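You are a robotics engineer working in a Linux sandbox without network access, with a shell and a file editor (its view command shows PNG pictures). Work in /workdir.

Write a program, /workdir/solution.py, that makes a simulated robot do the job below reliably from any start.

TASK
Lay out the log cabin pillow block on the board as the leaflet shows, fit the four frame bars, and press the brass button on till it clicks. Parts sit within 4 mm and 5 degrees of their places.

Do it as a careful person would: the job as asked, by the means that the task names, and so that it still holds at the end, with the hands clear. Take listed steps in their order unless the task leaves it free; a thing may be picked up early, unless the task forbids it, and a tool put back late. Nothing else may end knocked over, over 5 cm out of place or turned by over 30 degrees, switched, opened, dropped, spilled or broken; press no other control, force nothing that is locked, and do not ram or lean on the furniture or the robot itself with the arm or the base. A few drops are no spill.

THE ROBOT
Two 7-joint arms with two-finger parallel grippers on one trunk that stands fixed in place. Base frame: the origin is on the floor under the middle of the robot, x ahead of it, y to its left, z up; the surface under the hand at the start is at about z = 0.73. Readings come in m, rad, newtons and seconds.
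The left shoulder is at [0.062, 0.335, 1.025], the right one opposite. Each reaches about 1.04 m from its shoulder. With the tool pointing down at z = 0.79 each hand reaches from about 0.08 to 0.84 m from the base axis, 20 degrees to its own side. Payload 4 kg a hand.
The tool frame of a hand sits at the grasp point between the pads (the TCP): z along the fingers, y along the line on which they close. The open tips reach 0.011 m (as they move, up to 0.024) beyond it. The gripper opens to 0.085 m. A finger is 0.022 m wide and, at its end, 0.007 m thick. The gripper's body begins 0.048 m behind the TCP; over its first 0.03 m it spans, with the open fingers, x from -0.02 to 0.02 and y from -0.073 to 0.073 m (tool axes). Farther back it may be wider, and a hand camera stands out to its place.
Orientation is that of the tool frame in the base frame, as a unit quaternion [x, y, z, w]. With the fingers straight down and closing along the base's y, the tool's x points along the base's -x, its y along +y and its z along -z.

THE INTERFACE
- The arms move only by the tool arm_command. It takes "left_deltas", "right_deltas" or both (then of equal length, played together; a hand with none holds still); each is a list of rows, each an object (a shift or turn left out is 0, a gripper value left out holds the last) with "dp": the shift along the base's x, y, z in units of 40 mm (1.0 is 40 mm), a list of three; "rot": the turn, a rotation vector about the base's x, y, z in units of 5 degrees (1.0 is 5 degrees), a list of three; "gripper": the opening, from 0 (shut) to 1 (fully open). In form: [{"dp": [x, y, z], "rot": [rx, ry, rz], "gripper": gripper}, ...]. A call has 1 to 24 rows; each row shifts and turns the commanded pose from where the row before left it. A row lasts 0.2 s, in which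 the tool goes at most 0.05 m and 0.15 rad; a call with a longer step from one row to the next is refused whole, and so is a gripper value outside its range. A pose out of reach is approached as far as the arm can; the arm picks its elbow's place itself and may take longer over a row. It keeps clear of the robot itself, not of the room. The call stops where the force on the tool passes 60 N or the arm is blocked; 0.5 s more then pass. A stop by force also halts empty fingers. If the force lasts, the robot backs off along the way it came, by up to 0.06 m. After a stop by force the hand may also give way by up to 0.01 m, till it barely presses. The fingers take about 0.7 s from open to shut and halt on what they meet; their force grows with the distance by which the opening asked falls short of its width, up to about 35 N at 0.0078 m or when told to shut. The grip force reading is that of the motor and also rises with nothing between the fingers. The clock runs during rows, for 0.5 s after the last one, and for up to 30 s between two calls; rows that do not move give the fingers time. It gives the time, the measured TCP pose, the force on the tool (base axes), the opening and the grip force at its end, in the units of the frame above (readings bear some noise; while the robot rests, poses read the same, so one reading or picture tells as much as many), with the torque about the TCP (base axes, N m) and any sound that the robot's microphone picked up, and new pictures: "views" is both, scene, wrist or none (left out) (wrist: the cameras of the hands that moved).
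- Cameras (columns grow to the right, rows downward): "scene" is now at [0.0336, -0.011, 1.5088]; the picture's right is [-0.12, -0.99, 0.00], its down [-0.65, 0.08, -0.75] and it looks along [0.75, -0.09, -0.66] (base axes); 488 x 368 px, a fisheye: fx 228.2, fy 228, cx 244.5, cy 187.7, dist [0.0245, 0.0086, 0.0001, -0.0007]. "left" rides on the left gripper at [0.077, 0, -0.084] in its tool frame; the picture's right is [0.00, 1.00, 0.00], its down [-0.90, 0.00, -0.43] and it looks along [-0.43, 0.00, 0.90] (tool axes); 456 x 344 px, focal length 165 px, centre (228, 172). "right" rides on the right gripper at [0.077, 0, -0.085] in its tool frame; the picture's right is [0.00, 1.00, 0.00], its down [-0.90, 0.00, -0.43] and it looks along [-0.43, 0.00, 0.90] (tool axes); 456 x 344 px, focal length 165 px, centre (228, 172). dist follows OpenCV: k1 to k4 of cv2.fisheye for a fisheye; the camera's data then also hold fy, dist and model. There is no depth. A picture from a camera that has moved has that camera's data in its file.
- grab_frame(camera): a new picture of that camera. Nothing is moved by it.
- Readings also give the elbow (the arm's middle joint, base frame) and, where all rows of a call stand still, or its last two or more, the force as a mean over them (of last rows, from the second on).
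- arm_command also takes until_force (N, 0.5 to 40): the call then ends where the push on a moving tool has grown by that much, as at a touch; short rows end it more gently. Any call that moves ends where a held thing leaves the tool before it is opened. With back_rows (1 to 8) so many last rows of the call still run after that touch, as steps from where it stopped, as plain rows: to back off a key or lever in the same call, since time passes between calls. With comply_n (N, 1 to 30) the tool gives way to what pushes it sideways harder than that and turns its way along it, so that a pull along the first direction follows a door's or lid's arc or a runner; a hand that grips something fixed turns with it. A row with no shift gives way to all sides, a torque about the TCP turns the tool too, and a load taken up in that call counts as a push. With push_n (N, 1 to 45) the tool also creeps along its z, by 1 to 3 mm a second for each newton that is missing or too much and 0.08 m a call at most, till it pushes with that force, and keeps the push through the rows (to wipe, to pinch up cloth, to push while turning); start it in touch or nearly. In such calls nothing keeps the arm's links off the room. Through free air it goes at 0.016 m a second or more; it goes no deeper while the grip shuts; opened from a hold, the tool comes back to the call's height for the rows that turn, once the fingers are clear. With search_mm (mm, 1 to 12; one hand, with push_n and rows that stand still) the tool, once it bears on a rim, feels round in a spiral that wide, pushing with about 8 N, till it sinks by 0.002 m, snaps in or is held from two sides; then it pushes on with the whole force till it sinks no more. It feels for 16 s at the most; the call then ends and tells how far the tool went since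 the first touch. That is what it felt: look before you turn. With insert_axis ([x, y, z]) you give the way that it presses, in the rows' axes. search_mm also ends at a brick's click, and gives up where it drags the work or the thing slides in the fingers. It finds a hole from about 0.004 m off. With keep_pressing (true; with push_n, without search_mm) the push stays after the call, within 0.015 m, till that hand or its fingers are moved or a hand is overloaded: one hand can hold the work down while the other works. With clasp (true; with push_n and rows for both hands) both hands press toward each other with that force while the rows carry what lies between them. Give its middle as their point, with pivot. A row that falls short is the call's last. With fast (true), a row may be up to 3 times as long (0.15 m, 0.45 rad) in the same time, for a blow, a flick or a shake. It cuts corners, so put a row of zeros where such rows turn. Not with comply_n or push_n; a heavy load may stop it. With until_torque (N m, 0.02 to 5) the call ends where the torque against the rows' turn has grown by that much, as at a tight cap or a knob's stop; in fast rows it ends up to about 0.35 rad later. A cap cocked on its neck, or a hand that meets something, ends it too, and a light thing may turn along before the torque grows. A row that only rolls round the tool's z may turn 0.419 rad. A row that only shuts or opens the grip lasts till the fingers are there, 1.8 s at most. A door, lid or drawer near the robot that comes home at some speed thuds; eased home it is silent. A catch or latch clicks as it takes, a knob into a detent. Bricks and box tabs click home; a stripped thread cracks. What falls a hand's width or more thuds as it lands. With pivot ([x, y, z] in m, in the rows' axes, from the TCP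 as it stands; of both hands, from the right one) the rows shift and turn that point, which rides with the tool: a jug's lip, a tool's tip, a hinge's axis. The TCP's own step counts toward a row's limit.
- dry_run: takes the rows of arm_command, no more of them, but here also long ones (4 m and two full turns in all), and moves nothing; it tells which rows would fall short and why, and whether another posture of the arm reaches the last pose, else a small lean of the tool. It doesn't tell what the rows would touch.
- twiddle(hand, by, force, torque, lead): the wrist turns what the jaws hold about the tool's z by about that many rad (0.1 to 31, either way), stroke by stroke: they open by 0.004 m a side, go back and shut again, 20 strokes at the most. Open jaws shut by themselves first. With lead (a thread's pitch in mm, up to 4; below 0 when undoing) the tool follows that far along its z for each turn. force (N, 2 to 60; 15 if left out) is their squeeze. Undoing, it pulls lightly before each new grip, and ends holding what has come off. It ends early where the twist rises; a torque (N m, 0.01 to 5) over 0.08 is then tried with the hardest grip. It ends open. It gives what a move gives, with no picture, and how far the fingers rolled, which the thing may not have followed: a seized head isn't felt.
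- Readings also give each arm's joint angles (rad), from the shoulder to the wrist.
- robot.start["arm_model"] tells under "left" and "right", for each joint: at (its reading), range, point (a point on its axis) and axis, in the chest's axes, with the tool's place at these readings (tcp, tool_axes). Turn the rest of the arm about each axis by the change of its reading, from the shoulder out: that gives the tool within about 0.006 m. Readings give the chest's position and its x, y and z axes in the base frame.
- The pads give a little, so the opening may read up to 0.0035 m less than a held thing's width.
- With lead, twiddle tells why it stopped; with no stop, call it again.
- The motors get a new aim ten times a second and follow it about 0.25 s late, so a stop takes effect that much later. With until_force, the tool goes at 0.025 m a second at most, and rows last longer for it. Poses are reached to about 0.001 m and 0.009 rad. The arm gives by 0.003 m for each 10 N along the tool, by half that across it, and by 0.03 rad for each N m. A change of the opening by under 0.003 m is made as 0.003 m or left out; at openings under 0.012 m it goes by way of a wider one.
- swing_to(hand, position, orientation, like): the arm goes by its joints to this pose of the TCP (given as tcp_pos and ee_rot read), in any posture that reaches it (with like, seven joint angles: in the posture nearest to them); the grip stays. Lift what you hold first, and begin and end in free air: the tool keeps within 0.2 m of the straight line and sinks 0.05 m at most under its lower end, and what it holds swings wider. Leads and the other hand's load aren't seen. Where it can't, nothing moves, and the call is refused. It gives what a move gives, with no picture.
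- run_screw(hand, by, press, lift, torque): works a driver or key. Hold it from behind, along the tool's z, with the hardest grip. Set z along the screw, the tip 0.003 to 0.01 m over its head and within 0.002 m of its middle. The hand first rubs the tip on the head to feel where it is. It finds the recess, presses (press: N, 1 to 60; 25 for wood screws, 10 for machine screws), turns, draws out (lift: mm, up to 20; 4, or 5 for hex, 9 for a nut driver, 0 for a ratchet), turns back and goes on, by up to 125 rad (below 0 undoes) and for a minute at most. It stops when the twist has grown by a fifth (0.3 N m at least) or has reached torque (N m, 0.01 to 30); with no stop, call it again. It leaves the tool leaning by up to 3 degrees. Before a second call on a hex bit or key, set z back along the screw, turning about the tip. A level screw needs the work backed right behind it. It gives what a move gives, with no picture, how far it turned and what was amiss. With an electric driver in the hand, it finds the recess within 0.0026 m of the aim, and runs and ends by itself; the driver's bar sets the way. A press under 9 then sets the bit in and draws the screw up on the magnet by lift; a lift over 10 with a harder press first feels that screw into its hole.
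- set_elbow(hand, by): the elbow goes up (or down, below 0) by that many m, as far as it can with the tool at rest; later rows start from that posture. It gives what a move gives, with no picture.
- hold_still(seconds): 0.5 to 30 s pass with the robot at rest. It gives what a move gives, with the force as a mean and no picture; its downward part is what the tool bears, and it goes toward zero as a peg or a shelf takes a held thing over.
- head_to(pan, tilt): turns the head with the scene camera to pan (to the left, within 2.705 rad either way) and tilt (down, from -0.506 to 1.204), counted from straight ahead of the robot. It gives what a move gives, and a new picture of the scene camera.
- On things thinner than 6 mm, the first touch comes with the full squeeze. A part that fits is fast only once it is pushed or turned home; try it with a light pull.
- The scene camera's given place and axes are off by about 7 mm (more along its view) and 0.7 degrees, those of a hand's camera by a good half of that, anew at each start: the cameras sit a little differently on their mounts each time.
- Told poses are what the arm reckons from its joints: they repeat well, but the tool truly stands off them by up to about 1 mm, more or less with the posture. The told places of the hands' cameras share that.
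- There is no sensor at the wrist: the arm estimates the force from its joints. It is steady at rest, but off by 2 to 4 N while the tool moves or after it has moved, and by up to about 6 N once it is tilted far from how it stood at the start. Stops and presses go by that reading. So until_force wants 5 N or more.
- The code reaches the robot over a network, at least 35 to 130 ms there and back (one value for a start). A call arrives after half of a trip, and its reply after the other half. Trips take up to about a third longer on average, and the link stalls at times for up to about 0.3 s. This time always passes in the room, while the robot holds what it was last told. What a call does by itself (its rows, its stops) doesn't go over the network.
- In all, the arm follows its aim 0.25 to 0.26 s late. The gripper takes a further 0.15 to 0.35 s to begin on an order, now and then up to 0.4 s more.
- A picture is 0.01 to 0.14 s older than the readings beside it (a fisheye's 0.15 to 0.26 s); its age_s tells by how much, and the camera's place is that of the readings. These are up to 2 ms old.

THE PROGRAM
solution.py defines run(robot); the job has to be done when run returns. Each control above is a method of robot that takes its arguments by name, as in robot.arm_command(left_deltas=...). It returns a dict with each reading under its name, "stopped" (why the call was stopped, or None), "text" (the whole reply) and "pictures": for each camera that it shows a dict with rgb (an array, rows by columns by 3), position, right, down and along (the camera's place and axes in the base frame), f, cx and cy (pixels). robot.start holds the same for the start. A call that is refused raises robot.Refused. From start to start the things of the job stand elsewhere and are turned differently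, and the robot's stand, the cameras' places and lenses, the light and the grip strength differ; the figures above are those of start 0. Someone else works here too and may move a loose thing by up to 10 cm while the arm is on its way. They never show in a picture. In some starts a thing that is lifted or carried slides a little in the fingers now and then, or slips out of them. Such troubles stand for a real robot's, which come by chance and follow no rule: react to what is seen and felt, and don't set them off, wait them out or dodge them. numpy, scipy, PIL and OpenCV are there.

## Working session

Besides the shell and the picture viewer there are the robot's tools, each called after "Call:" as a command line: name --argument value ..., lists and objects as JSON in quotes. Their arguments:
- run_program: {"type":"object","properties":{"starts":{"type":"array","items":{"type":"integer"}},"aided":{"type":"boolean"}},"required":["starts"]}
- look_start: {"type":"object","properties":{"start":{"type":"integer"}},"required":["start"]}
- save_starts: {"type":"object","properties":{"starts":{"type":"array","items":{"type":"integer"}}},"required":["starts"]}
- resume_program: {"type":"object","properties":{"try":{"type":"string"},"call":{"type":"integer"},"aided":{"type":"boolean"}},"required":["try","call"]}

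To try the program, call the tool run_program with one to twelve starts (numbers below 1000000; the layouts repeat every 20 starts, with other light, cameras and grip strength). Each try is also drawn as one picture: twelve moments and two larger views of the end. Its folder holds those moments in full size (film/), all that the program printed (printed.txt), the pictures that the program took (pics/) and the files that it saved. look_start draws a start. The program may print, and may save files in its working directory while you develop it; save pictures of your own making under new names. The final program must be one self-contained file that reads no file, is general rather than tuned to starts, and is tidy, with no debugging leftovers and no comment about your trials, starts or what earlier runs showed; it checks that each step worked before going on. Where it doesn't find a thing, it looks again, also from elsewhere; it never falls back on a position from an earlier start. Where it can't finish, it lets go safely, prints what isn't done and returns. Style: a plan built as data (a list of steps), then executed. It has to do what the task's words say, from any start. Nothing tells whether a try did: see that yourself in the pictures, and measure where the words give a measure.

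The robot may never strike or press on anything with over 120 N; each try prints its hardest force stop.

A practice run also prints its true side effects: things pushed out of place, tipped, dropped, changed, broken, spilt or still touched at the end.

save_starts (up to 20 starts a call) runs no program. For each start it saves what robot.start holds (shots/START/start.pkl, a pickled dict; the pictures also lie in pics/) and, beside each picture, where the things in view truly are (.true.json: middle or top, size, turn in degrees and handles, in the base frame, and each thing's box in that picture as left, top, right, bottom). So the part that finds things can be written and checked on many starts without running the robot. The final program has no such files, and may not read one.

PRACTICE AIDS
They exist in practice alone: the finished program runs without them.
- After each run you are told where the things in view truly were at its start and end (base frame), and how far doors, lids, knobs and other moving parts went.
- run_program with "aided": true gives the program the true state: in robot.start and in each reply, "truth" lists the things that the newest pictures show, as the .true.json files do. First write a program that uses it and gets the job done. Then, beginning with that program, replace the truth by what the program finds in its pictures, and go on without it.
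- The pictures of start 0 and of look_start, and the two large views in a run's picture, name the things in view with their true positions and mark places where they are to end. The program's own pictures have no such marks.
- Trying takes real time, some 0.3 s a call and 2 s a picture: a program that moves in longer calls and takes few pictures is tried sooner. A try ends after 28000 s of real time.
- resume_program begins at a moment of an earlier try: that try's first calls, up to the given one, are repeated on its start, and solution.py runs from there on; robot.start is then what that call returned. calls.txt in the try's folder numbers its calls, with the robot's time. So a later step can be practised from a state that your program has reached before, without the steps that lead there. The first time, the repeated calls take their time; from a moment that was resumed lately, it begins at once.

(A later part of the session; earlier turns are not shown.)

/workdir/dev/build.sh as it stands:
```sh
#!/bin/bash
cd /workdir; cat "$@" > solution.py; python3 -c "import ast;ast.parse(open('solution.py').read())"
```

```bash
cd /workdir; sed -n 1,340p src/80_job.py
```

```text
# ---------------------------------------------------------------------------- the job

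ROUNDS = 24                     # of looking and acting, for one part
# How far a strip may lie from its place: next to the frame, inside the block, and after three pushes.
OUTER_SLACK, INNER_SLACK, LAST_SLACK = 1.5 * MM, 2.1 * MM, 2.7 * MM
PUSHER = np.array([10.5, 9.0]) * MM         # half the width and the thickness of the shut finger tips


def offset_from(place, part, pose):
    """The part's pose in the frame of its place, turned as little as its symmetry allows."""
    offset = inverse(place) @ pose
    return offset @ turn(z=wrapped(heading(offset), spins_of(part)[1]) - heading(offset))


def outward_frame(step, board):
    """The step's place, with y pointing away from the middle of the board."""
    yaw = 90 * round(np.degrees(np.arctan2(step.y, step.x)) / 90) - 90
    return place_of(step, board, yaw - step.turn)


def outermost_of(steps):
    """The strips that hem in all others once these steps are done."""
    return [step for step in steps if step.action == "lay"][-4:]


@dataclass
class Track:
    """What is known of one step's part."""
    last_seen: np.ndarray = None
    source: np.ndarray = None   # where it lay in its tray
    rounds: int = 0
    pushes: int = 0
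    drags: int = 0
    failed: list = field(default_factory=list)      # the tool poses of grips that didn't take it


class Job:
    def __init__(self, robot):
        self.robot = robot
        self.hands = [Hand(robot, "left"), Hand(robot, "right")]
        self.hand = self.hands[0]       # the hand at work; the other one is parked
        self.grip = None                # set while it holds a part
        self.shots = []                 # the pictures in which a part was last measured
        self.surveys = {}               # each hand's picture of its tray
        self.tracks = {step: Track() for step in PLAN}
        self.laid = {}                  # for each finished step, its part's pose in the board's frame
        self.in_doubt = False           # whether the block has to be looked over before more is put on it

    # ------------------------------------------------------------------------ getting ready

    def prepare(self):
        board = board_in_head_picture(self.robot.start["pictures"]["scene"])
        for hand in self.hands:
            hand.board = shift(0.5, 0.0, TABLE_Z + BOARD_THICK) if board is None else board
        for hand in self.hands[::-1]:
            hand.unwind()
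            hand.raise_elbow()
            hand.go(self.parking_place(hand))
        for self.hand in self.hands:
            for attempt in range(5):
                try:
                    if attempt or board is None:
                        self.park()
                        self.move_board(self.look_round())
                    self.measure_board()
                    break
                except Trouble as trouble:
                    print(trouble)
                    self.note("TROUBLE " + str(trouble), None)
                    self.rise()
            else:
                raise Stuck("the board can't be measured")
            self.park()

    def look_round(self):
        """Turns the head until it sees the bare board. Returns the board's rough pose."""
        for pan, tilt in ((0.0, 0.9), (0.4, 0.8), (-0.4, 0.8), (0.0, 0.6), (0.0, 1.15)):
            board = board_in_head_picture(self.robot.head_to(pan=pan, tilt=tilt)["pictures"]["scene"])
            if board is not None:
                return board
        raise Trouble("the board is nowhere to be seen")

    def measure_board(self):
        """Calibrates the hand's camera on the board, and feels how high the board lies."""
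        hand, shots, out = self.hand, [], self.hand.outward
        hand.mount = hand.told_mount
        for x, y, z, yaw in ((0, 0, 0.21, -90), (-0.06, 0.05, 0.14, -90), (0, 0.07, 0.16, 0), (-0.03, -0.06, 0.12, 0),
                             (-0.06, 0, 0.14, 90)):
            hand.go(hand.within_reach(tool_at(*hand.board[:3, 3] + [x, out * y, z], out * yaw) @ shift(-0.03)), look=True)
            shots.append(hand.shot)
            if len(shots) == 1:
                board = fit_board(shots, hand.board, (), (24, 12, 6, 3, 2), 30)
                if board is None:
                    raise Trouble("the board isn't where it was seen before")
                self.move_board(board)
        self.move_board(calibrate(hand, shots, hand.board))
        self.note("calib", hand.board)
        spot = carry(hand.board, [-0.04, out * 0.04, 0])
        above = tips_at(tool_at(*spot, 0), spot[2] + 8 * MM, 0.0)
        hand.go(0.0, raised(above, 0.05), raised(above, 0.02))
        if hand.move(raised(above, -16 * MM), step=3 * MM, until_force=8) or hand.pose[2, 3] > above[2, 3]:
            raise Trouble("the board can't be felt")
        hand.board = flat(*hand.board[:2, 3], lowest_tip(hand.pose, 0.0), heading(hand.board))
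        self.rise()
        self.move_board(calibrate(hand, shots, hand.board))

    # ------------------------------------------------------------------------ getting about

    def parking_place(self, hand):
        x, y, z = hand.board[:3, 3]
        return hand.within_reach(tool_at(max(x, 0.44), y + hand.outward * 0.33, z + 0.26, -90 * hand.outward))

    def park(self):
        """Moves the hand out of the other's way, to where it overlooks its tray."""
        self.travel(self.parking_place(self.hand), FULL_OPENING, look=True)
        self.surveys[self.hand] = self.hand.shot
        if self.hand.drift > 0.4:
            self.hand.straighten()

    def use(self, hand):
        if self.hand.drift > 1.4 or hand is not self.hand and distance(self.hand.aim, self.parking_place(self.hand)) > 0.05:
            self.park()
        self.hand = hand

    def travel(self, goal, *then, **options):
        """Goes to the goal, gently with a part in hand. A long way runs in front of the leaflet behind the board."""
        hand = self.hand
        far = distance(hand.aim, goal) > 0.1 or abs(heading(hand.aim) - heading(goal)) > 20
        line = hand.board[0, 3] + 0.04 if far else np.inf
        height = max(hand.aim[2, 3], goal[2, 3])
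        corners = [shift(min(0.0, line - pose[0, 3]), 0, height - pose[2, 3]) @ pose for pose in (hand.aim, goal)]
        way = [hand.within_reach(blend_tool(*corners, share)) for share in np.linspace(0, 1, 9)]
        hand.go(way + [goal], *then, step=0.04 if self.grip is None else 0.018, **options)

    def rise(self):
        """Lifts the fingers straight up, clear of all parts."""
        hand = self.hand
        for _ in range(5):
            hand.follow(2.5 * MM)
            lift = hand.board[2, 3] + 0.05 - lowest_tip(hand.aim, hand.opening)
            if lift < 5 * MM:
                return
            hand.move(raised(hand.aim, lift), step=0.02)
        raise Trouble(f"the {hand.side} hand can't rise")

    # ------------------------------------------------------------------------ keeping track of things

    def move_board(self, board):
        """Notes that the board lies there. Each hand keeps the height that it has felt."""
        yaw = heading(self.hand.board) + wrapped(heading(board) - heading(self.hand.board), 90)
        for hand in self.hands:
            hand.board = flat(*board[:2, 3], hand.board[2, 3], yaw)

    def follow_board(self, shots, reaches=(6, 3, 1.5)):
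        """Takes the loose board's pose from these pictures. Returns whether they show it."""
        board = fit_board(shots, self.hand.board, [(step.part, place) for step, place in self.laid.items()], reaches)
        self.note("board", None if board is None else inverse(self.hand.board) @ board)
        if board is not None:
            self.move_board(board)
        return board is not None

    def find_board(self):
        """Looks at the board from above. If it has been moved, the patch on it or the head's view leads to it."""
        hand = self.hand
        for _ in range(3):
            self.travel(hand.within_reach(tool_at(*hand.board[:3, 3] + [0, hand.outward * 0.03, 0.2], -90 * hand.outward)),
                        FULL_OPENING, look=True)
            if self.follow_board([hand.shot], (12, 6, 3, 1.5)):
                return
            if self.laid:
                for _, patch in sightings(hand.shot, PATCH, raised(hand.board, BLOCK_HEIGHT)[:3, 3], 0.2)[:1]:
                    self.move_board(patch)
            else:
                self.park()
                self.move_board(self.look_round())
        raise Trouble("the board is nowhere to be seen")

    def ruled_out(self, part):
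        """A test for points where this part is not to be sought: on the leaflet, or on a laid part of like colour."""
        board = self.hand.board
        alike = (part.colour, "yellow") if part is BUTTON else (part.colour,)

        def test(points):
            x, y = np.moveaxis(points[..., :2] - board[:2, 3], -1, 0)
            out = (x > 0.17) & (y > -0.19) & (y < 0.26)
            for step, place in self.laid.items():
                if step.part.colour in alike:
                    out |= covers(step.part, board @ place, points, 3 * MM)
            return out

        return test

    def seek(self, shot, step, middle, half):
        """Places in the picture where the step's part may lie, down on the table or up on other parts."""
        found = []
        for level in (-5 * MM, 14 * MM):
            height = shot.hand.board[2, 3] + level + step.part.size[2] / 2
            found += sightings(shot, step.part, [*middle[:2], height], half, self.ruled_out(step.part))
            if found and found[0][0] > 0.8:
                break
        return found

    def guesses(self, step):
        """Yields places where the part may lie, looking farther afield for as long as more are asked for."""
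        def best_of(shots, least):
            found = [seen for shot in shots for seen in self.seek(shot, step, shot.tool[:3, 3], 0.3) if seen[0] > least]
            place = place_of(step, self.hand.board)
            return [pose for score, pose in sorted(found, key=lambda seen: 0.5 * distance(seen[1], place) - seen[0])][:2]

        if self.tracks[step].last_seen is not None:
            yield self.tracks[step].last_seen
        else:
            yield from best_of(self.surveys.values(), 0.45 if step.part is BUTTON else 0.7)
        for hand in sorted(self.hands, key=lambda hand: hand is not self.hand):
            for x, y, z, yaw in ((0, 0.1, 0.22, -90), (0, 0.33, 0.26, -90), (-0.1, 0.3, 0.22, 0), (0.08, 0.38, 0.26, 0)):
                self.use(hand)
                out = hand.outward
                self.travel(hand.within_reach(tool_at(*hand.board[:3, 3] + [x, out * y, z], out * yaw)), FULL_OPENING, look=True)
                yield from best_of([hand.shot], 0.4)

    def inspect(self, step, guess):
        """Measures the step's part at this place or near it, from aside and from just over the grip.

        Returns its pose, or None.
        """
        part = step.part
        for _ in range(4):
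            grip = choose_grip(self.hands, step, guess, lambda hand, tool: 6 * (hand is not self.hand) + self.detour(hand, tool))
            if grip is None:
                return None
            self.use(grip.hand)
            hand = self.hand
            self.travel(view_of(part, grip), FULL_OPENING, look=True)
            view = hand.shot
            if covers(BOARD, hand.board, guess[:3, 3]):
                on_board = inverse(hand.board) @ guess
                self.follow_board([view])
                guess = hand.board @ on_board
            quality, pose = fit_part([view], part, guess)
            self.note("view", pose if quality > FAIR else None)
            if quality < 0.75 or self.ruled_out(part)(pose[:3, 3]):
                fitted = pose
                found = self.seek(view, step, guess[:3, 3], 0.2)
                if not found:
                    return None
                pose = max(found, key=lambda seen: seen[0] - 2 * distance(seen[1], guess))[1]
                if distance(pose, guess) > 20 * MM or abs(heading(offset_from(guess, part, pose))) > 20:
                    self.note("moved", pose)
                    guess = pose
                    continue
                self.note("sought", pose)
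                pose = max((quality - 0.1, fitted), fit_part([view], part, pose), (0.5, pose), key=lambda fit: fit[0])[1]
            guess = pose
            grip = choose_grip([hand], step, guess, self.detour)
            if grip is None:
                continue
            self.travel(raised(grip.tool, 0.04), part.size[1] + 2 * FINGER_ROOM, look=True)
            self.shots = [view, hand.shot]
            pose = measure_part(self.shots, part, pose)
            self.note("loose", pose)
            if pose is not None and filling(hand.shot, part, pose) > 0.5:
                return pose
        return None

    @staticmethod
    def detour(hand, tool):
        return abs(heading(tool) - heading(hand.aim)) / 30

    def locate(self, step):
        """Finds the step's part and measures it. The hand that can take it is left hovering over it."""
        for guess in self.guesses(step):
            pose = self.inspect(step, guess)
            self.note("found", pose)
            if pose is not None:
                self.tracks[step].last_seen = flat(*pose[:3, 3], heading(pose))
                return pose
        raise Trouble(f"the {step.part.name} is nowhere to be seen")

    # ------------------------------------------------------------------------ picking up and carrying

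    def pick(self, step, pose, track):
        """Takes the part so that it can go to the step's place: where there is room, and not as has failed before."""
        hand, part = self.hand, step.part
        clutter = clutter_in(self.shots[0], pose)

        def drawback(hand, tool):
            tried = sum(distance(tool, old) < 5 * MM and abs(tool[:3, 1] @ old[:3, 1]) > 0.9 for old in track.failed)
            return 20 * tried + 200 * clutter(finger_room(part, tool)).mean() + self.detour(hand, tool)

        grip = choose_grip([hand], step, pose, drawback)
        if grip is None or sum(distance(old, pose) < part.size[0] / 3 + 0.03 for old in track.failed) >= 2:
            self.drag(part, pose, clutter, track)
            raise Trouble(f"the {part.name} lay where the fingers couldn't take it")
        self.note(f"crowd {clutter(finger_room(part, grip.tool)).mean():.2f}", grip.held)
        track.failed.append(grip.tool)
        above = shift(*18 * MM * pose[:3, 2]) @ grip.tool
        if np.linalg.norm(turn_between(grip.tool, hand.aim)) > 10:
            self.travel(raised(above, 22 * MM))
        self.travel(above)
        if not hand.move(grip.tool, step=4 * MM, until_force=9):
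            self.note("blocked", inverse(grip.tool) @ hand.pose)
            if hand.pose[2, 3] > grip.tool[2, 3] + GRIP_DEPTH[part.kind] - 3 * MM:
                raise Trouble(f"the fingers met something beside the {part.name}")
        hand.go(0.0)
        self.note("shut", inverse(grip.tool) @ hand.pose)
        if not self.holds(part):
            raise Trouble(f"the fingers missed the {part.name}")
        track.failed.clear()
        self.grip = grip
        slide = carry(inverse(hand.pose @ grip.held), pose[:3, 3])
        grip.held = grip.held @ shift(slide[0], 0, slide[2])
        lowest = carry(pose, corners_of(part))[:, 2].min()
        lift = max(hand.board[2, 3] + CARRY_HEIGHT - lowest, 12 * MM)
        upright = flat(*pose[:2, 3], lowest + lift + part.size[2] / 2, heading(grip.tool @ grip.held)) @ inverse(grip.held)
        hand.go([raised(grip.tool, lift / 2), hand.within_reach(upright)], step=0.015)

    def holds(self, part):
        return abs(self.hand.opening - part.size[1]) < 3.5 * MM and self.hand.read("grip_force") > 10

    def drag(self, part, pose, clutter, track):
        """Slides a part sideways with the finger tips on its top: to its freer side first, and then farther to the other."""
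        beside = plan_grid([0, part.size[1] / 2 + 12 * MM, -part.size[2] / 2], part.size[0] / 2, 8 * MM, 2 * MM).reshape(-1, 3)
        sides = sorted((-1, 1), key=lambda side: clutter(carry(pose, beside * [1, side, 1])).mean() + side * pose[2, 1])
        way = sides[track.drags % 2] * (18 + 10 * (track.drags % 2)) * MM * pose[:3, 1] * [1, 1, 0]
        track.drags += 1
        track.failed.clear()
        self.in_doubt |= covers(BOARD, self.hand.board, pose[:3, 3])
        self.touch(carry(pose, [0, 0, part.size[2] / 2]), heading(pose))
        self.hand.move(shift(*way) @ self.hand.aim, step=2 * MM, push_n=6)
        self.note("drag", shift(*way))
        track.last_seen = shift(*way) @ track.last_seen

    def tool_for(self, step, height, aside=(0, 0)):
        """The tool's pose that has the held part this high over its place, and this far aside in the board's frame."""
        return place_of(step, self.hand.board @ shift(*aside, height), self.grip.spin) @ inverse(self.grip.held)

    def bring(self, step, aside=(0, 0)):
        """Carries the part over its place, and looks there how it and the board lie."""
        hand, grip, part = self.hand, self.grip, step.part
```

```bash
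cd /workdir; sed -n 341,660p src/80_job.py; cat dev/log.py dev/drop.py dev/sum.sh
```

```text
        self.travel(self.tool_for(step, CARRY_HEIGHT, aside), look=True)
        if not self.holds(part):
            raise Trouble(f"the {part.name} has slipped out")
        expected = hand.shot.tool @ grip.held
        quality, pose = fit_part([hand.shot], part, expected, IN_HAND, (7, 4, 2, 1.5))
        self.note("held", None if quality < FAIR else inverse(expected) @ pose)
        if quality > FAIR and part is not BUTTON and (part is BAR or distance(pose, expected) > 3.5 * MM):
            grip.held = inverse(hand.shot.tool) @ pose
        hand.shot.blank(part, hand.shot.tool @ grip.held)
        if not self.follow_board([hand.shot]):
            self.let_go(step)
            self.find_board()
            raise Trouble("the board has been moved")

    def release(self):
        self.hand.go(min(self.hand.opening + 8 * MM, FULL_OPENING))
        self.grip = None
        self.rise()

    def set_down(self, tool):
        """Carries the held part over the place that it has at this pose of the tool, and lowers it till it rests."""
        self.rise()
        self.travel(raised(tool, max(0.02, self.hand.aim[2, 3] - tool[2, 3])))
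        self.hand.go(raised(tool, 0.02), step=0.02)
        self.hand.move(raised(tool, -MM), step=4 * MM, until_force=8)
        self.release()

    def set_aside(self, step, pose, track):
        """Takes a part that has fallen back to where it lay in its tray. Returns whether that is within reach."""
        source = inverse(self.hand.board) @ track.source
        back = Step("set_aside", step.part, *source[:2, 3], heading(source))
        if choose_grip([self.hand], back, pose) is None:
            return False
        self.pick(back, pose, track)
        self.set_down(self.tool_for(back, source[2, 3] - step.part.size[2] / 2))
        track.last_seen = track.source
        return True

    def let_go(self, step):
        """Frees the hand after trouble. A part still held is set down where it came from."""
        hand = self.hand
        for _ in range(3):
            gripping = hand.opening > 5 * MM and hand.read("grip_force") > 10
            try:
                if self.grip is not None:
                    self.in_doubt |= covers(BOARD, hand.board, hand.pose[:3, 3], step.part.size[0] / 2)
                    if gripping:
                        return self.set_down(self.grip.tool)
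                    fallen, self.grip = hand.pose @ self.grip.held, None
                    self.tracks[step].last_seen = flat(*fallen[:2, 3], hand.board[2, 3] + 8 * MM, heading(fallen))
                return self.release() if gripping else self.rise()
            except (Trouble, self.robot.Refused) as trouble:
                print(f"{step.part.name}: {trouble}")

    # ------------------------------------------------------------------------ putting parts in place

    def lowest_clear(self, step):
        """How high over its place the held part is when the finger tips just clear the block."""
        tips = lowest_tip(self.tool_for(step, 0.0), step.part.size[1])
        return max(0.5 * MM, self.hand.board[2, 3] + BLOCK_HEIGHT + 1.5 * MM - tips)

    def lower_onto_pins(self, step, start, end, engaged):
        """Lowers the held part from just over its pins, feeling round for them until it is lower than `engaged`."""
        hand = self.hand
        for along, across in ((0, 0), (1.5, 0), (-1.5, 0), (0, 1.2), (0, -1.2), (3, 0), (-3, 0)):
            over = self.tool_for(step, start)
            over = shift(*flat(0, 0, 0, heading(over))[:3, :2] @ [along * MM, across * MM]) @ over
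            hand.go(raised(hand.aim, max(0.0, over[2, 3] - hand.aim[2, 3])), over)
            hand.settle(over)
            height, low = start, raised(hand.aim, end - start)
            for _ in range(4):
                finished = hand.move(low, step=2 * MM, until_force=12)
                height, before = start + hand.pose[2, 3] - over[2, 3], height
                self.note("low", inverse(self.tool_for(step, 0) @ self.grip.held) @ hand.pose @ self.grip.held)
                if finished or before - height < 0.7 * MM:
                    break
            if not self.holds(step.part):
                raise Trouble(f"the {step.part.name} has slipped out")
            if height < engaged:
                return
        raise Trouble(f"the {step.part.name} doesn't go onto its pins")

    def thread(self, step):
        self.bring(step)
        self.lower_onto_pins(step, POST_HEIGHT + 2.5 * MM, 1.5 * MM, 12 * MM)
        self.release()

    def lay(self, step):
        """Lowers the strip a little outside its place, moves it in against the block and lets it sink there."""
        hand = self.hand
        aside = 4 * MM * outward_frame(step, np.eye(4))[:2, 1]
        self.bring(step, aside)
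        height = self.lowest_clear(step)
        hand.go(self.tool_for(step, BLOCK_HEIGHT + 4 * MM, aside))
        hand.move(self.tool_for(step, height, aside), self.tool_for(step, height), step=3 * MM, until_force=10)
        self.note("low", inverse(self.tool_for(step, height) @ self.grip.held) @ hand.pose @ self.grip.held)
        if not self.holds(step.part) or hand.pose[2, 3] > self.tool_for(step, height + 3 * MM)[2, 3]:
            raise Trouble(f"the {step.part.name} doesn't go down beside the block")
        self.release()

    def fit(self, step):
        """Looks with the bar held over the block, where it hides neither the board's edge nor the dowels."""
        self.bring(step, -45 * MM * outward_frame(step, np.eye(4))[:2, 1])
        aside, over = 2 * MM * np.sign([step.x, step.y]), DOWEL_HEIGHT + 2.5 * MM
        self.hand.go(self.tool_for(step, CARRY_HEIGHT, aside), self.tool_for(step, over, aside), step=0.02)
        self.lower_onto_pins(step, over, self.lowest_clear(step), DOWEL_HEIGHT - 4 * MM)
        self.release()

    def press(self, step):
        self.bring(step)
        self.lower_onto_pins(step, POST_HEIGHT + 2.5 * MM, BLOCK_HEIGHT + 2 * MM, POST_HEIGHT - 3 * MM)
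        self.release()
        self.press_home(step)

    def press_home(self, step):
        """Presses the button on its post, harder and harder. It is home once it has clicked and is felt to be down."""
        def clicked():
            return any(word in sound for hand in self.hands for sound in hand.heard for word in ("snap", "click"))

        hand, place = self.hand, raised(place_of(step, self.hand.board), BLOCK_HEIGHT)
        top = carry(place, [0, 0, BUTTON.size[2] / 2])
        self.touch(top, heading(hand.aim))
        self.note("touch", shift(z=lowest_tip(hand.pose, 0.0) - top[2]))
        for force in (12, 20, 28, 36, 45):
            if not clicked():
                hand.command([{}] * 10, push_n=force)
        proud = lowest_tip(hand.pose, 0.0) - top[2]
        self.note("press", shift(z=proud))
        self.rise()
        if abs(proud) < (2.5 * MM if clicked() else MM):
            self.laid[step] = inverse(hand.board) @ place

    # ------------------------------------------------------------------------ checking and correcting

    def fingertips_at(self, point, yaw, toward=(0, 0, 0)):
        """A pose in reach for the shut fingers, with their tips at this point, or just behind it to push `toward`."""
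        hand = self.hand
        yaw = min((wrapped(yaw + spin) for spin in (0, 180)), key=lambda way: abs(way - heading(hand.aim)) + 500 * (abs(way) > WRIST_YAW))
        tips = list(product(*zip(-PUSHER, PUSHER), (tip_reach(0.0) - 10 * MM, tip_reach(0.0))))
        for lean in (0, -8, 8, -16, 16, -24, 24):
            tool = tips_at(tool_at(*point, yaw, lean) @ shift(z=-tip_reach(0.0)), point[2], 0.0)
            tool = shift(*np.multiply(toward, -((carry(tool, tips) - point) @ toward).max())) @ tool
            if hand.reaches(tool) and hand.reaches(raised(tool, 0.04)):
                return tool
        raise Trouble("the fingers can't reach there")

    def touch(self, point, yaw):
        """Sets the shut finger tips down on a part's top."""
        tool = self.fingertips_at(point, yaw)
        self.travel(raised(tool, 0.03), 0.0)
        self.hand.go(raised(tool, 10 * MM))
        self.hand.move(raised(tool, -6 * MM), step=2 * MM, until_force=6)

    def push(self, frame, spots, toward, end, margin):
        """Pushes with the shut fingers at the first of these spots on a strip that has no dowel behind it.

        All is given in the frame of the strip's place: the push goes `toward`, and ends `end` short of the middle.
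        """
        toward = np.array(toward, float)
        pins = carry(inverse(frame) @ self.hand.board, PINS)[:, :2]

        def room(spot):
            return min(3.5 * MM, (np.abs(pins - spot[:2] + toward[:2] * (PUSHER + margin / 2)) - PUSHER).max(1).min())

        spot = max(spots, key=room)
        way = frame[:3, :3] @ toward
        touch = self.fingertips_at(carry(frame, [*spot[:2], -4 * MM]), heading(frame), way)
        start, goal = shift(*-margin * way) @ touch, shift(*(-spot @ toward - end) * way) @ touch
        self.travel(raised(start, 0.04), 0.0)
        self.hand.go(raised(start, 18 * MM))
        if self.hand.move(start, step=4 * MM, until_force=8):
            if self.hand.move(goal, step=3 * MM, until_force=10):
                self.hand.settle(goal)
            self.hand.go(shift(*-2 * MM * way) @ self.hand.aim)
        self.note("pushed", inverse(goal) @ self.hand.pose)
        self.rise()

    def push_home(self, step, offset, slack):
        """One push that brings a strip nearer to its place: at its end once it lies straight, else at its outer side."""
        frame, track, (length, width, _) = outward_frame(step, self.hand.board), self.tracks[step], step.part.size
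        along, out, skew = offset[0, 3], offset[1, 3], offset[1, 0]
        margin = 4 * MM + 13 * MM * abs(skew)
        if abs(along) > slack and out + abs(skew) * length / 2 < 7 * MM:
            end = np.sign(along)
            spots = [carry(offset, [end * length / 2, side * MM, 0]) for side in (0, -5, 5, -10, 10, -14, 14)]
            self.push(frame, spots, [-end, 0, 0], length / 2, margin)
            track.last_seen = frame @ flat(0, out, 0, heading(offset))
        else:
            at = np.sign(skew) * min((length - abs(along)) / 4, 45 * MM) * (abs(skew) * length > slack) - along / 2
            spots = [carry(offset, [at + side * MM, width / 2, 0]) for side in (0, -8, 8, -16, 16)]
            self.push(frame, spots, [0, -1, 0], width / 2, margin)
            track.last_seen = frame @ shift(along)
        track.pushes += 1

    def help_home(self, step, pose):
        """Notes the step as done if its part is home, or else does the next thing that the part needs."""
        hand, part, track = self.hand, step.part, self.tracks[step]
        on_board = covers(BOARD, hand.board, pose[:3, 3], 0.01)
        if on_board and not self.follow_board(self.shots):
            return self.find_board()
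        if track.source is None and not on_board and tilt_of(pose) < 3:
            track.source = pose
        frame = outward_frame(step, hand.board) if part.kind == "strip" else place_of(step, hand.board)
        offset = offset_from(frame, part, pose)
        (along, out, up), skew, length = offset[:3, 3], abs(heading(offset)), part.size[0]
        up += abs(offset[2, 0]) * length / 2
        on_pins = part.holes and np.hypot(along, out) < 3 * MM and skew < 3
        if np.hypot(along, out) < 0.05:
            self.note("seat", offset)
        if part.kind == "strip" and up < 7 * MM and tilt_of(pose) < 12 and skew < 30 \
                and abs(along) < length / 2 and -3 * MM < out < 14 * MM:
            slack = LAST_SLACK if track.pushes >= 3 else OUTER_SLACK if step in outermost_of(PLAN) else INNER_SLACK
            if abs(along) < slack and out + np.radians(skew) * length / 2 < slack and skew < 3.5:
                self.laid[step] = inverse(hand.board) @ pose
            else:
                self.push_home(step, offset, slack)
        elif part is BUTTON and np.hypot(along, out) < 4 * MM:
            self.press_home(step)
        elif on_pins and up < 3 * MM:
            self.laid[step] = inverse(hand.board) @ pose
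        elif on_pins and up < DOWEL_HEIGHT and track.pushes < 2:
            track.pushes += 1
            for x, _ in part.holes:
                self.touch(carry(pose, [x or 16 * MM, 0, part.size[2] / 2]), heading(pose))
                hand.command([{}] * 10, push_n=15)
                self.rise()
        else:
            self.put_in(step, pose, tilt_of(pose) > 12 or on_board and self.in_doubt)

    def put_in(self, step, pose, fallen):
        """Carries out the step. A fallen part is first set aside, and a block that is in doubt is first looked over."""
        track = self.tracks[step]
        if fallen and track.source is not None and self.set_aside(step, pose, track):
            return
        if self.in_doubt:
            return self.look_over(step)
        self.pick(step, pose, track)
        getattr(self, step.action)(step)
        track.last_seen = raised(place_of(step, self.hand.board), BLOCK_HEIGHT * (step.part is BUTTON))

    def look_over(self, step):
        """Makes sure of all that was laid before this step.

        The four outermost strips hem in the rest, so they are pushed home until all stay. Any other
        part that isn't seen in its place is struck off, to be looked at closely.
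        """
        self.in_doubt = False
        before = PLAN[:PLAN.index(step)]
        ring = [] if step.part is BUTTON else outermost_of(before) or before
        while not all([self.attend(earlier) for earlier in reversed(ring)]):
            pass
        if len(before) > len(ring):
            self.find_board()
            for earlier in set(before) - set(ring):
                if earlier in self.laid and filling(self.hand.shot, earlier.part, self.hand.board @ self.laid[earlier]) < 0.4:
                    self.note(f"STRUCK {PLAN.index(earlier)}", None)
                    self.strike_off(earlier)

    def strike_off(self, step):
        self.tracks[step].last_seen = self.hand.board @ self.laid.pop(step)

    def note(self, *what):
        pass

    def attend(self, step):
        """One round of looking at the step's part and acting on it. Returns whether it is home."""
        self.step = step
        track = self.tracks[step]
        if step in self.laid:
            self.strike_off(step)
        else:
            track.rounds += 1
        if track.rounds > ROUNDS:
            raise Stuck(f"the {step.part.name} won't go into its place")
        try:
            self.help_home(step, self.locate(step))
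        except (Trouble, self.robot.Refused) as trouble:
            print(f"{step.part.name}: {trouble}")
            self.note("TROUBLE " + str(trouble), None)
            self.let_go(step)
        return step in self.laid

    def unfinished(self):
        return [step for step in PLAN if step not in self.laid]

    def execute(self):
        """Works through the plan in its order."""
        while self.unfinished():
            step = self.unfinished()[0]
            self.in_doubt |= step in CHECKPOINTS and self.tracks[step].rounds == 0
            if self.attend(step):
                self.park()

    def give_up(self):
        """Lets go safely and takes the hand at work out of the way."""
        self.let_go(PLAN[0])
        with suppress(Trouble, self.robot.Refused):
            self.park()


def run(robot):
    job = Job(robot)
    try:
        job.prepare()
        job.execute()
    except (Stuck, Trouble, robot.Refused) as reason:
        print(f"Stopping: {reason}.")
        job.give_up()
    left = [step.part.name for step in job.unfinished()]
    print("Not done: " + ", ".join(left) if left else "All done.")
import pickle, traceback, time
JOINTS = []
LOG, LINES, SEEN, KEEP, CALLS = [], [], {}, [], [0]
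def _note(self, tag, pose):
    hand = self.hand
    k = PLAN.index(self.step) if hasattr(self, 'step') else -1
    if pose is None: txt = 'None'
    elif abs(pose[0, 3]) < 0.15: txt = f"{(pose[:3, 3] * 1000).round(1).tolist()} {turn_between(np.eye(4), pose).round(1).tolist()}"
    else: txt = f"{(pose[:3, 3] * 1000).round(1).tolist()} yaw {heading(pose):.1f} pitch {np.degrees(np.arcsin(pose[2, 0])):.1f}"
    fresh = hand.shot is not None and hand.side in hand.reply.get('pictures', {})
    extra = getattr(hand.shot, 'stats', '') if fresh else (str(hand.reply.get('stopped'))[:22], hand.read('ft_force'), hand.opening)
    LINES.append(f"{k:2d} {hand.side[0]} t{hand.reply.get('clock', 0):.0f} c{CALLS[0]} {tag:6s} {txt} {extra}".replace('np.float64', '').replace('array', '') + (f" #{getattr(hand.shot, "idx", len(LOG))}" if fresh else ''))
    if fresh and not hasattr(hand.shot, "idx"):
        hand.shot.idx = len(LOG)
        LOG.append(dict(k=k, tag=tag, side=hand.side, pic=hand.reply['pictures'][hand.side], tcp=hand.read('tcp_pos'), opening=hand.opening, board=hand.board,
                        mount=hand.mount, white=hand.white, truth=hand.reply.get('truth'), laid={PLAN.index(s): p for s, p in self.laid.items()},
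                        held=self.grip.held if self.grip else None, call=CALLS[0]))
    if fresh: LOG[hand.shot.idx]['pose'] = getattr(hand.shot, 'fitted', None)
Job.note = _note
_follow = Hand.follow
def follow(self, slack):
    if slack > .002 and (np.abs((self.aim - self.pose)[:3, 3]).max() > slack or np.linalg.norm(turn_between(self.aim, self.pose)) > 1.5):
        LINES.append(f"   c{CALLS[0]} DRIFT {self.side} {((self.pose - self.aim)[:3, 3] * 1000).round(1).tolist()} {turn_between(self.aim, self.pose).round(1).tolist()}")
    _follow(self, slack)
Hand.follow = follow
_run = run
class Counted:
    def __init__(self, robot): self.r = robot; self.start = robot.start; self.Refused = robot.Refused
    def __getattr__(self, name):
        def call(**k):
            CALLS[0] += 1
            r = getattr(self.r, name)(**k)
            if 'left_joint angles' in r: JOINTS.append((CALLS[0], r['left_joint angles'], r['right_joint angles'], r['left_tcp_pos'], r['right_tcp_pos'], r['left_elbow'], r['right_elbow']))
            if 'out of reach' in r.get('text', ''): LINES.append(f"   c{CALLS[0]} SHORT " + [l for l in r['text'].split(chr(10)) if 'out of reach' in l][0][-110:])
            if r.get('heard') or (r.get('stopped') and 'as much as was asked' not in r['stopped']): LINES.append(f"   c{CALLS[0]} HEARD {r.get('heard')} STOP {r.get('stopped')}")
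            return r
        return call
def print(*a): LINES.append('PRINT ' + ' '.join(map(str, a)))
def run(robot):
    import builtins
    try:
        _run(Counted(robot))
    except BaseException:
        builtins.print(traceback.format_exc()[-500:])
    builtins.print([l for l in LINES if l.startswith('PRINT')][-1:], 'troubles', sum('TROUBLE' in l for l in LINES), 'moved', sum(' moved ' in l for l in LINES))
    open('notes.txt', 'w').write('\n'.join(LINES))
    pickle.dump(dict(log=LOG, joints=JOINTS, start=robot.start), open('data.pkl', 'wb'))

# practice only: let go of parts at random moments of their carry
_travel = Job.travel
DROPS = {}
def travel(self, goal, *then, **options):
    import zlib
    if self.grip is not None and not self.in_doubt and options.get('look'):
        k = PLAN.index(self.step)
        rnd = np.random.default_rng([k, zlib.crc32(self.robot.start['pictures']['scene']['rgb'].tobytes())])
        if k not in DROPS and rnd.random() < P_DROP and k < 17:
            DROPS[k] = share = rnd.uniform(0.1, 1.0)
            hand = self.hand
            way = way_through([hand.aim, blend_tool(hand.aim, goal, share)], 0.018)[-60:]
            rows = []
            for pose in way:
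                rows.append({"dp": ((pose[:3, 3] - hand.aim[:3, 3]) / 0.04).tolist(), "rot": (turn_between(hand.aim, pose) / 5).tolist()})
                hand.aim = pose
            rows[max(0, len(rows) - 3)]['gripper'] = (hand.opening + 0.012) / 0.085
            while rows:
                hand.command(rows[:24]); rows = rows[24:]
            hand.command([{}, {}]); hand.follow(.001)
            hand.move(raised(hand.aim, .02)); hand.move(0.0); hand.move(0.0)
            raise Trouble(f"INJECTED at {share:.2f}")
    return _travel(self, goal, *then, **options)
Job.travel = travel
P_DROP = 0.4
#!/bin/bash
for d in /workdir/runs/$1*; do echo "== $(basename $d) last: $(tail -1 $d/notes.txt | cut -c1-24) pushes $(( $(grep -c ' seat ' $d/notes.txt) - 19 )) lows $(grep -c ' low ' $d/notes.txt)"; grep -E "TROUBLE| moved |HEARD|DRIFT|SHORT|STRUCK|(view|loose|found|board) +None" $d/notes.txt | grep -v "HEARD snap STOP None" | grep -v "DRIFT.*-\(1[0-9]\|[5-9]\)\.[0-9]\] " | sed -e 's/None (.*) #/#/; s/None (.*//' | cut -c1-${2:-130} | head -${3:-14}; done
```

```bash
cd /workdir; dev/build.sh src/[0-9]*.py dev/log.py; wc -l solution.py
```

```text
1589 solution.py
```

Call:
run_program --starts '[13,10,8]' --aided true

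```text
start 13: the program ran to its end; ended at 912 s after 357 calls; force stops 1, the hardest at 60 N; side effects: none; picture: runs/023_start13/film.png
truly, at the start (base frame, m): patchwork board middle [0.347, 0.098, 0.748], turned -92.0 degrees; middle patch middle [0.269, -0.105, 0.745], turned -90.0 degrees; short calico strip middle [0.423, 0.294, 0.745], turned -87.0 degrees; long calico strip middle [0.259, 0.477, 0.745], turned -87.0 degrees; short calico strip middle [0.26, -0.22, 0.745], turned -90.0 degrees; long calico strip middle [0.416, -0.124, 0.745], turned -90.0 degrees; short calico strip middle [0.318, 0.316, 0.745], turned -87.0 degrees; long calico strip middle [0.312, 0.455, 0.745], turned -87.0 degrees; short calico strip middle [0.416, -0.263, 0.745], turned -90.0 degrees; long calico strip middle [0.312, -0.25, 0.745], turned -90.0 degrees; short calico strip middle [0.265, 0.339, 0.745], turned -87.0 degrees; long calico strip middle [0.417, 0.433, 0.745], turned -87.0 degrees; short calico strip middle [0.364, -0.23, 0.745], turned -90.0 degrees; long calico strip middle [0.366, 0.394, 0.745], turned -87.0 degrees; frame bar middle [0.47, 0.399, 0.746], turned -87.0 degrees; frame bar middle [0.468, -0.2, 0.746], turned -90.0 degrees
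truly, at the end (base frame, m): patchwork board middle [0.348, 0.099, 0.748], turned -92.0 degrees; middle patch middle [0.347, 0.099, 0.75], turned -92.0 degrees; short calico strip middle [0.346, 0.063, 0.75], turned -2.0 degrees; long calico strip middle [0.309, 0.088, 0.75], turned -93.0 degrees; short calico strip middle [0.335, 0.137, 0.75], turned 178.0 degrees; long calico strip middle [0.384, 0.098, 0.75], turned -92.0 degrees; short calico strip middle [0.344, 0.037, 0.75], turned -2.0 degrees; long calico strip middle [0.284, 0.089, 0.75], turned -92.0 degrees; short calico strip middle [0.336, 0.163, 0.75], turned 178.0 degrees; long calico strip middle [0.409, 0.097, 0.75], turned -92.0 degrees; short calico strip middle [0.343, 0.01, 0.75], turned 178.0 degrees; long calico strip middle [0.257, 0.09, 0.75], turned -92.0 degrees; short calico strip middle [0.338, 0.189, 0.75], turned 178.0 degrees; long calico strip middle [0.436, 0.096, 0.75], turned -92.0 degrees; frame bar middle [0.461, 0.106, 0.751], turned -92.0 degrees; frame bar middle [0.354, -0.014, 0.751], turned 178.0 degrees
['PRINT All done.'] troubles 0 moved 1

start 10: the program ran to its end; ended at 895 s after 383 calls; force stops 0; side effects: none; picture: runs/023_start10/film.png
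truly, at the start (base frame, m): patchwork board middle [0.615, 0.007, 0.748], turned -93.0 degrees; middle patch middle [0.495, -0.211, 0.745], turned -104.0 degrees; short calico strip middle [0.616, 0.197, 0.745], turned -90.0 degrees; long calico strip middle [0.46, 0.388, 0.745], turned -90.0 degrees; short calico strip middle [0.465, -0.307, 0.745], turned -90.0 degrees; long calico strip middle [0.62, -0.209, 0.745], turned -90.0 degrees; short calico strip middle [0.512, 0.224, 0.745], turned -90.0 degrees; long calico strip middle [0.512, 0.363, 0.745], turned -90.0 degrees; short calico strip middle [0.621, -0.348, 0.745], turned -90.0 degrees; long calico strip middle [0.517, -0.336, 0.745], turned -90.0 degrees; short calico strip middle [0.46, 0.25, 0.745], turned -90.0 degrees; long calico strip middle [0.616, 0.337, 0.745], turned -90.0 degrees; short calico strip middle [0.569, -0.316, 0.745], turned -90.0 degrees; long calico strip middle [0.564, 0.3, 0.745], turned -90.0 degrees; frame bar middle [0.668, 0.3, 0.746], turned -90.0 degrees; frame bar middle [0.672, -0.285, 0.746], turned -90.0 degrees
truly, at the end (base frame, m): patchwork board middle [0.616, 0.008, 0.748], turned -92.0 degrees; middle patch middle [0.617, 0.008, 0.75], turned -92.0 degrees; short calico strip middle [0.616, -0.029, 0.75], turned -2.0 degrees; long calico strip middle [0.58, -0.003, 0.75], turned -92.0 degrees; short calico strip middle [0.606, 0.046, 0.75], turned 177.0 degrees; long calico strip middle [0.654, 0.007, 0.75], turned -93.0 degrees; short calico strip middle [0.615, -0.054, 0.75], turned -3.0 degrees; long calico strip middle [0.554, -0.002, 0.75], turned -92.0 degrees; short calico strip middle [0.608, 0.071, 0.75], turned 177.0 degrees; long calico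 strip middle [0.681, 0.006, 0.75], turned -93.0 degrees; short calico strip middle [0.614, -0.08, 0.75], turned -2.0 degrees; long calico strip middle [0.529, -0.003, 0.75], turned -92.0 degrees; short calico strip middle [0.608, 0.098, 0.75], turned 178.0 degrees; long calico strip middle [0.707, 0.005, 0.75], turned -92.0 degrees; frame bar middle [0.503, 0.002, 0.751], turned -92.0 degrees; frame bar middle [0.622, -0.106, 0.751], turned 177.0 degrees
['PRINT All done.'] troubles 0 moved 0

start 8: the program ran to its end; ended at 845 s after 344 calls; force stops 0; side effects: none; picture: runs/023_start8/film.png
truly, at the start (base frame, m): patchwork board middle [0.397, 0.001, 0.748], turned -89.0 degrees; middle patch middle [0.288, -0.214, 0.745], turned -150.0 degrees; short calico strip middle [0.406, 0.194, 0.745], turned -90.0 degrees; long calico strip middle [0.249, 0.385, 0.745], turned -90.0 degrees; short calico strip middle [0.253, -0.308, 0.745], turned -94.0 degrees; long calico strip middle [0.415, -0.224, 0.745], turned -94.0 degrees; short calico strip middle [0.302, 0.221, 0.745], turned -90.0 degrees; long calico strip middle [0.301, 0.36, 0.745], turned -90.0 degrees; short calico strip middle [0.405, -0.362, 0.745], turned -94.0 degrees; long calico strip middle [0.302, -0.342, 0.745], turned -94.0 degrees; short calico strip middle [0.25, 0.247, 0.745], turned -90.0 degrees; long calico strip middle [0.405, 0.334, 0.745], turned -90.0 degrees; short calico strip middle [0.356, -0.326, 0.745], turned -94.0 degrees; long calico strip middle [0.353, 0.297, 0.745], turned -90.0 degrees; frame bar middle [0.457, 0.297, 0.746], turned -90.0 degrees; frame bar middle [0.462, -0.303, 0.746], turned -94.0 degrees
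truly, at the end (base frame, m): patchwork board middle [0.397, 0.001, 0.748], turned -89.0 degrees; middle patch middle [0.397, 0.0, 0.75], turned -178.0 degrees; short calico strip middle [0.397, -0.036, 0.75], turned 2.0 degrees; long calico strip middle [0.36, -0.013, 0.75], turned -88.0 degrees; short calico strip middle [0.383, 0.037, 0.75], turned -178.0 degrees; long calico strip middle [0.434, 0.001, 0.75], turned -89.0 degrees; short calico strip middle [0.399, -0.062, 0.75], turned 1.0 degrees; long calico strip middle [0.334, -0.014, 0.75], turned -89.0 degrees; short calico strip middle [0.383, 0.063, 0.75], turned -179.0 degrees; long calico strip middle [0.46, 0.003, 0.75], turned -89.0 degrees; short calico strip middle [0.399, -0.088, 0.75], turned -179.0 degrees; long calico strip middle [0.309, -0.015, 0.75], turned -89.0 degrees; short calico strip middle [0.381, 0.09, 0.75], turned -179.0 degrees; long calico strip middle [0.486, 0.003, 0.75], turned -89.0 degrees; frame bar middle [0.509, 0.014, 0.751], turned -89.0 degrees; frame bar middle [0.284, -0.012, 0.751], turned -89.0 degrees
['PRINT All done.'] troubles 1 moved 2
```

```bash
cd /workdir; dev/sum.sh 023 170
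```

```text
== 023_start10 last: PRINT All done. pushes 9 lows 19
   c2 SHORT right hand out of reach, approached as far as the arm can: row 1
   c5 SHORT left hand out of reach, approached as far as the arm can: row 1
   c136 DRIFT right [2.5, -0.8, -0.5] [0.1, 0.1, 0.1]
   c177 DRIFT left [2.0, 0.1, -2.6] [0.5, -0.0, -0.3]
   c211 DRIFT right [-2.7, -0.7, -0.1] [-0.1, 0.0, 0.3]
   c233 DRIFT left [1.3, -2.5, 1.8] [-0.0, -0.2, -0.1]
   c381 DRIFT right [-0.5, -0.1, -21.1] [0.1, -0.1, 0.2]
== 023_start13 last: PRINT All done. pushes 4 lows 18
   c2 SHORT right hand out of reach, approached as far as the arm can: row 1
   c5 SHORT left hand out of reach, approached as far as the arm can: row 1
16 r t756 c294 view   #93
16 r t756 c294 found  #93
16 l t771 c298 view   #94
17 r t820 c316 STRUCK 6 #101
   c325 DRIFT right [0.7, -1.1, 2.9] [0.1, -0.2, 0.0]
   c326 DRIFT right [0.9, -2.4, -3.1] [-0.1, -0.2, -0.1]
17 r t884 c346 view   #107
17 r t884 c346 moved  [349.4, 93.3, 743.3] yaw 0.0 pitch 0.0 ((0.55), 0.88) #107
   c355 HEARD snap STOP stopped in row 10 (right hand): the force on the tool passed its limit at 60 N (the readings are from after the stop); the commanded pose is now t
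== 023_start8 last: PRINT All done. pushes 3 lows 18
   c2 SHORT right hand out of reach, approached as far as the arm can: row 1
   c6 SHORT left hand out of reach, approached as far as the arm can: row 1
   c46 HEARD None STOP stopped in row 4 (left hand): the held thing left the tool; the commanded pose is now the measured one
 1 l t124 c46 TROUBLE the left arm stopped: stopped in row 4 (left hand): the held thing left the tool; the commanded pose is now the measured one None 83/78/-2 *100/85/9
 1 l t128 c48 view   #9
 1 l t128 c48 moved  [405.0, 186.3, 744.9] yaw 96.0 pitch 0.0 ((0.33), 0.2) #9
 3 l t221 c85 loose  None *55/9/11 56/12/2 34/5/-5 51/-3/4 75/-5/-7 0/24/5 #25
 3 l t224 c86 view   #26
 3 l t224 c86 moved  [254.8, -241.9, 744.9] yaw 90.0 pitch 0.0 ((0.04), 0.08) #26
16 l t745 c297 view   #103
   c342 DRIFT right [-8.9, -0.1, -21.5] [0.1, -0.1, 0.1]
```

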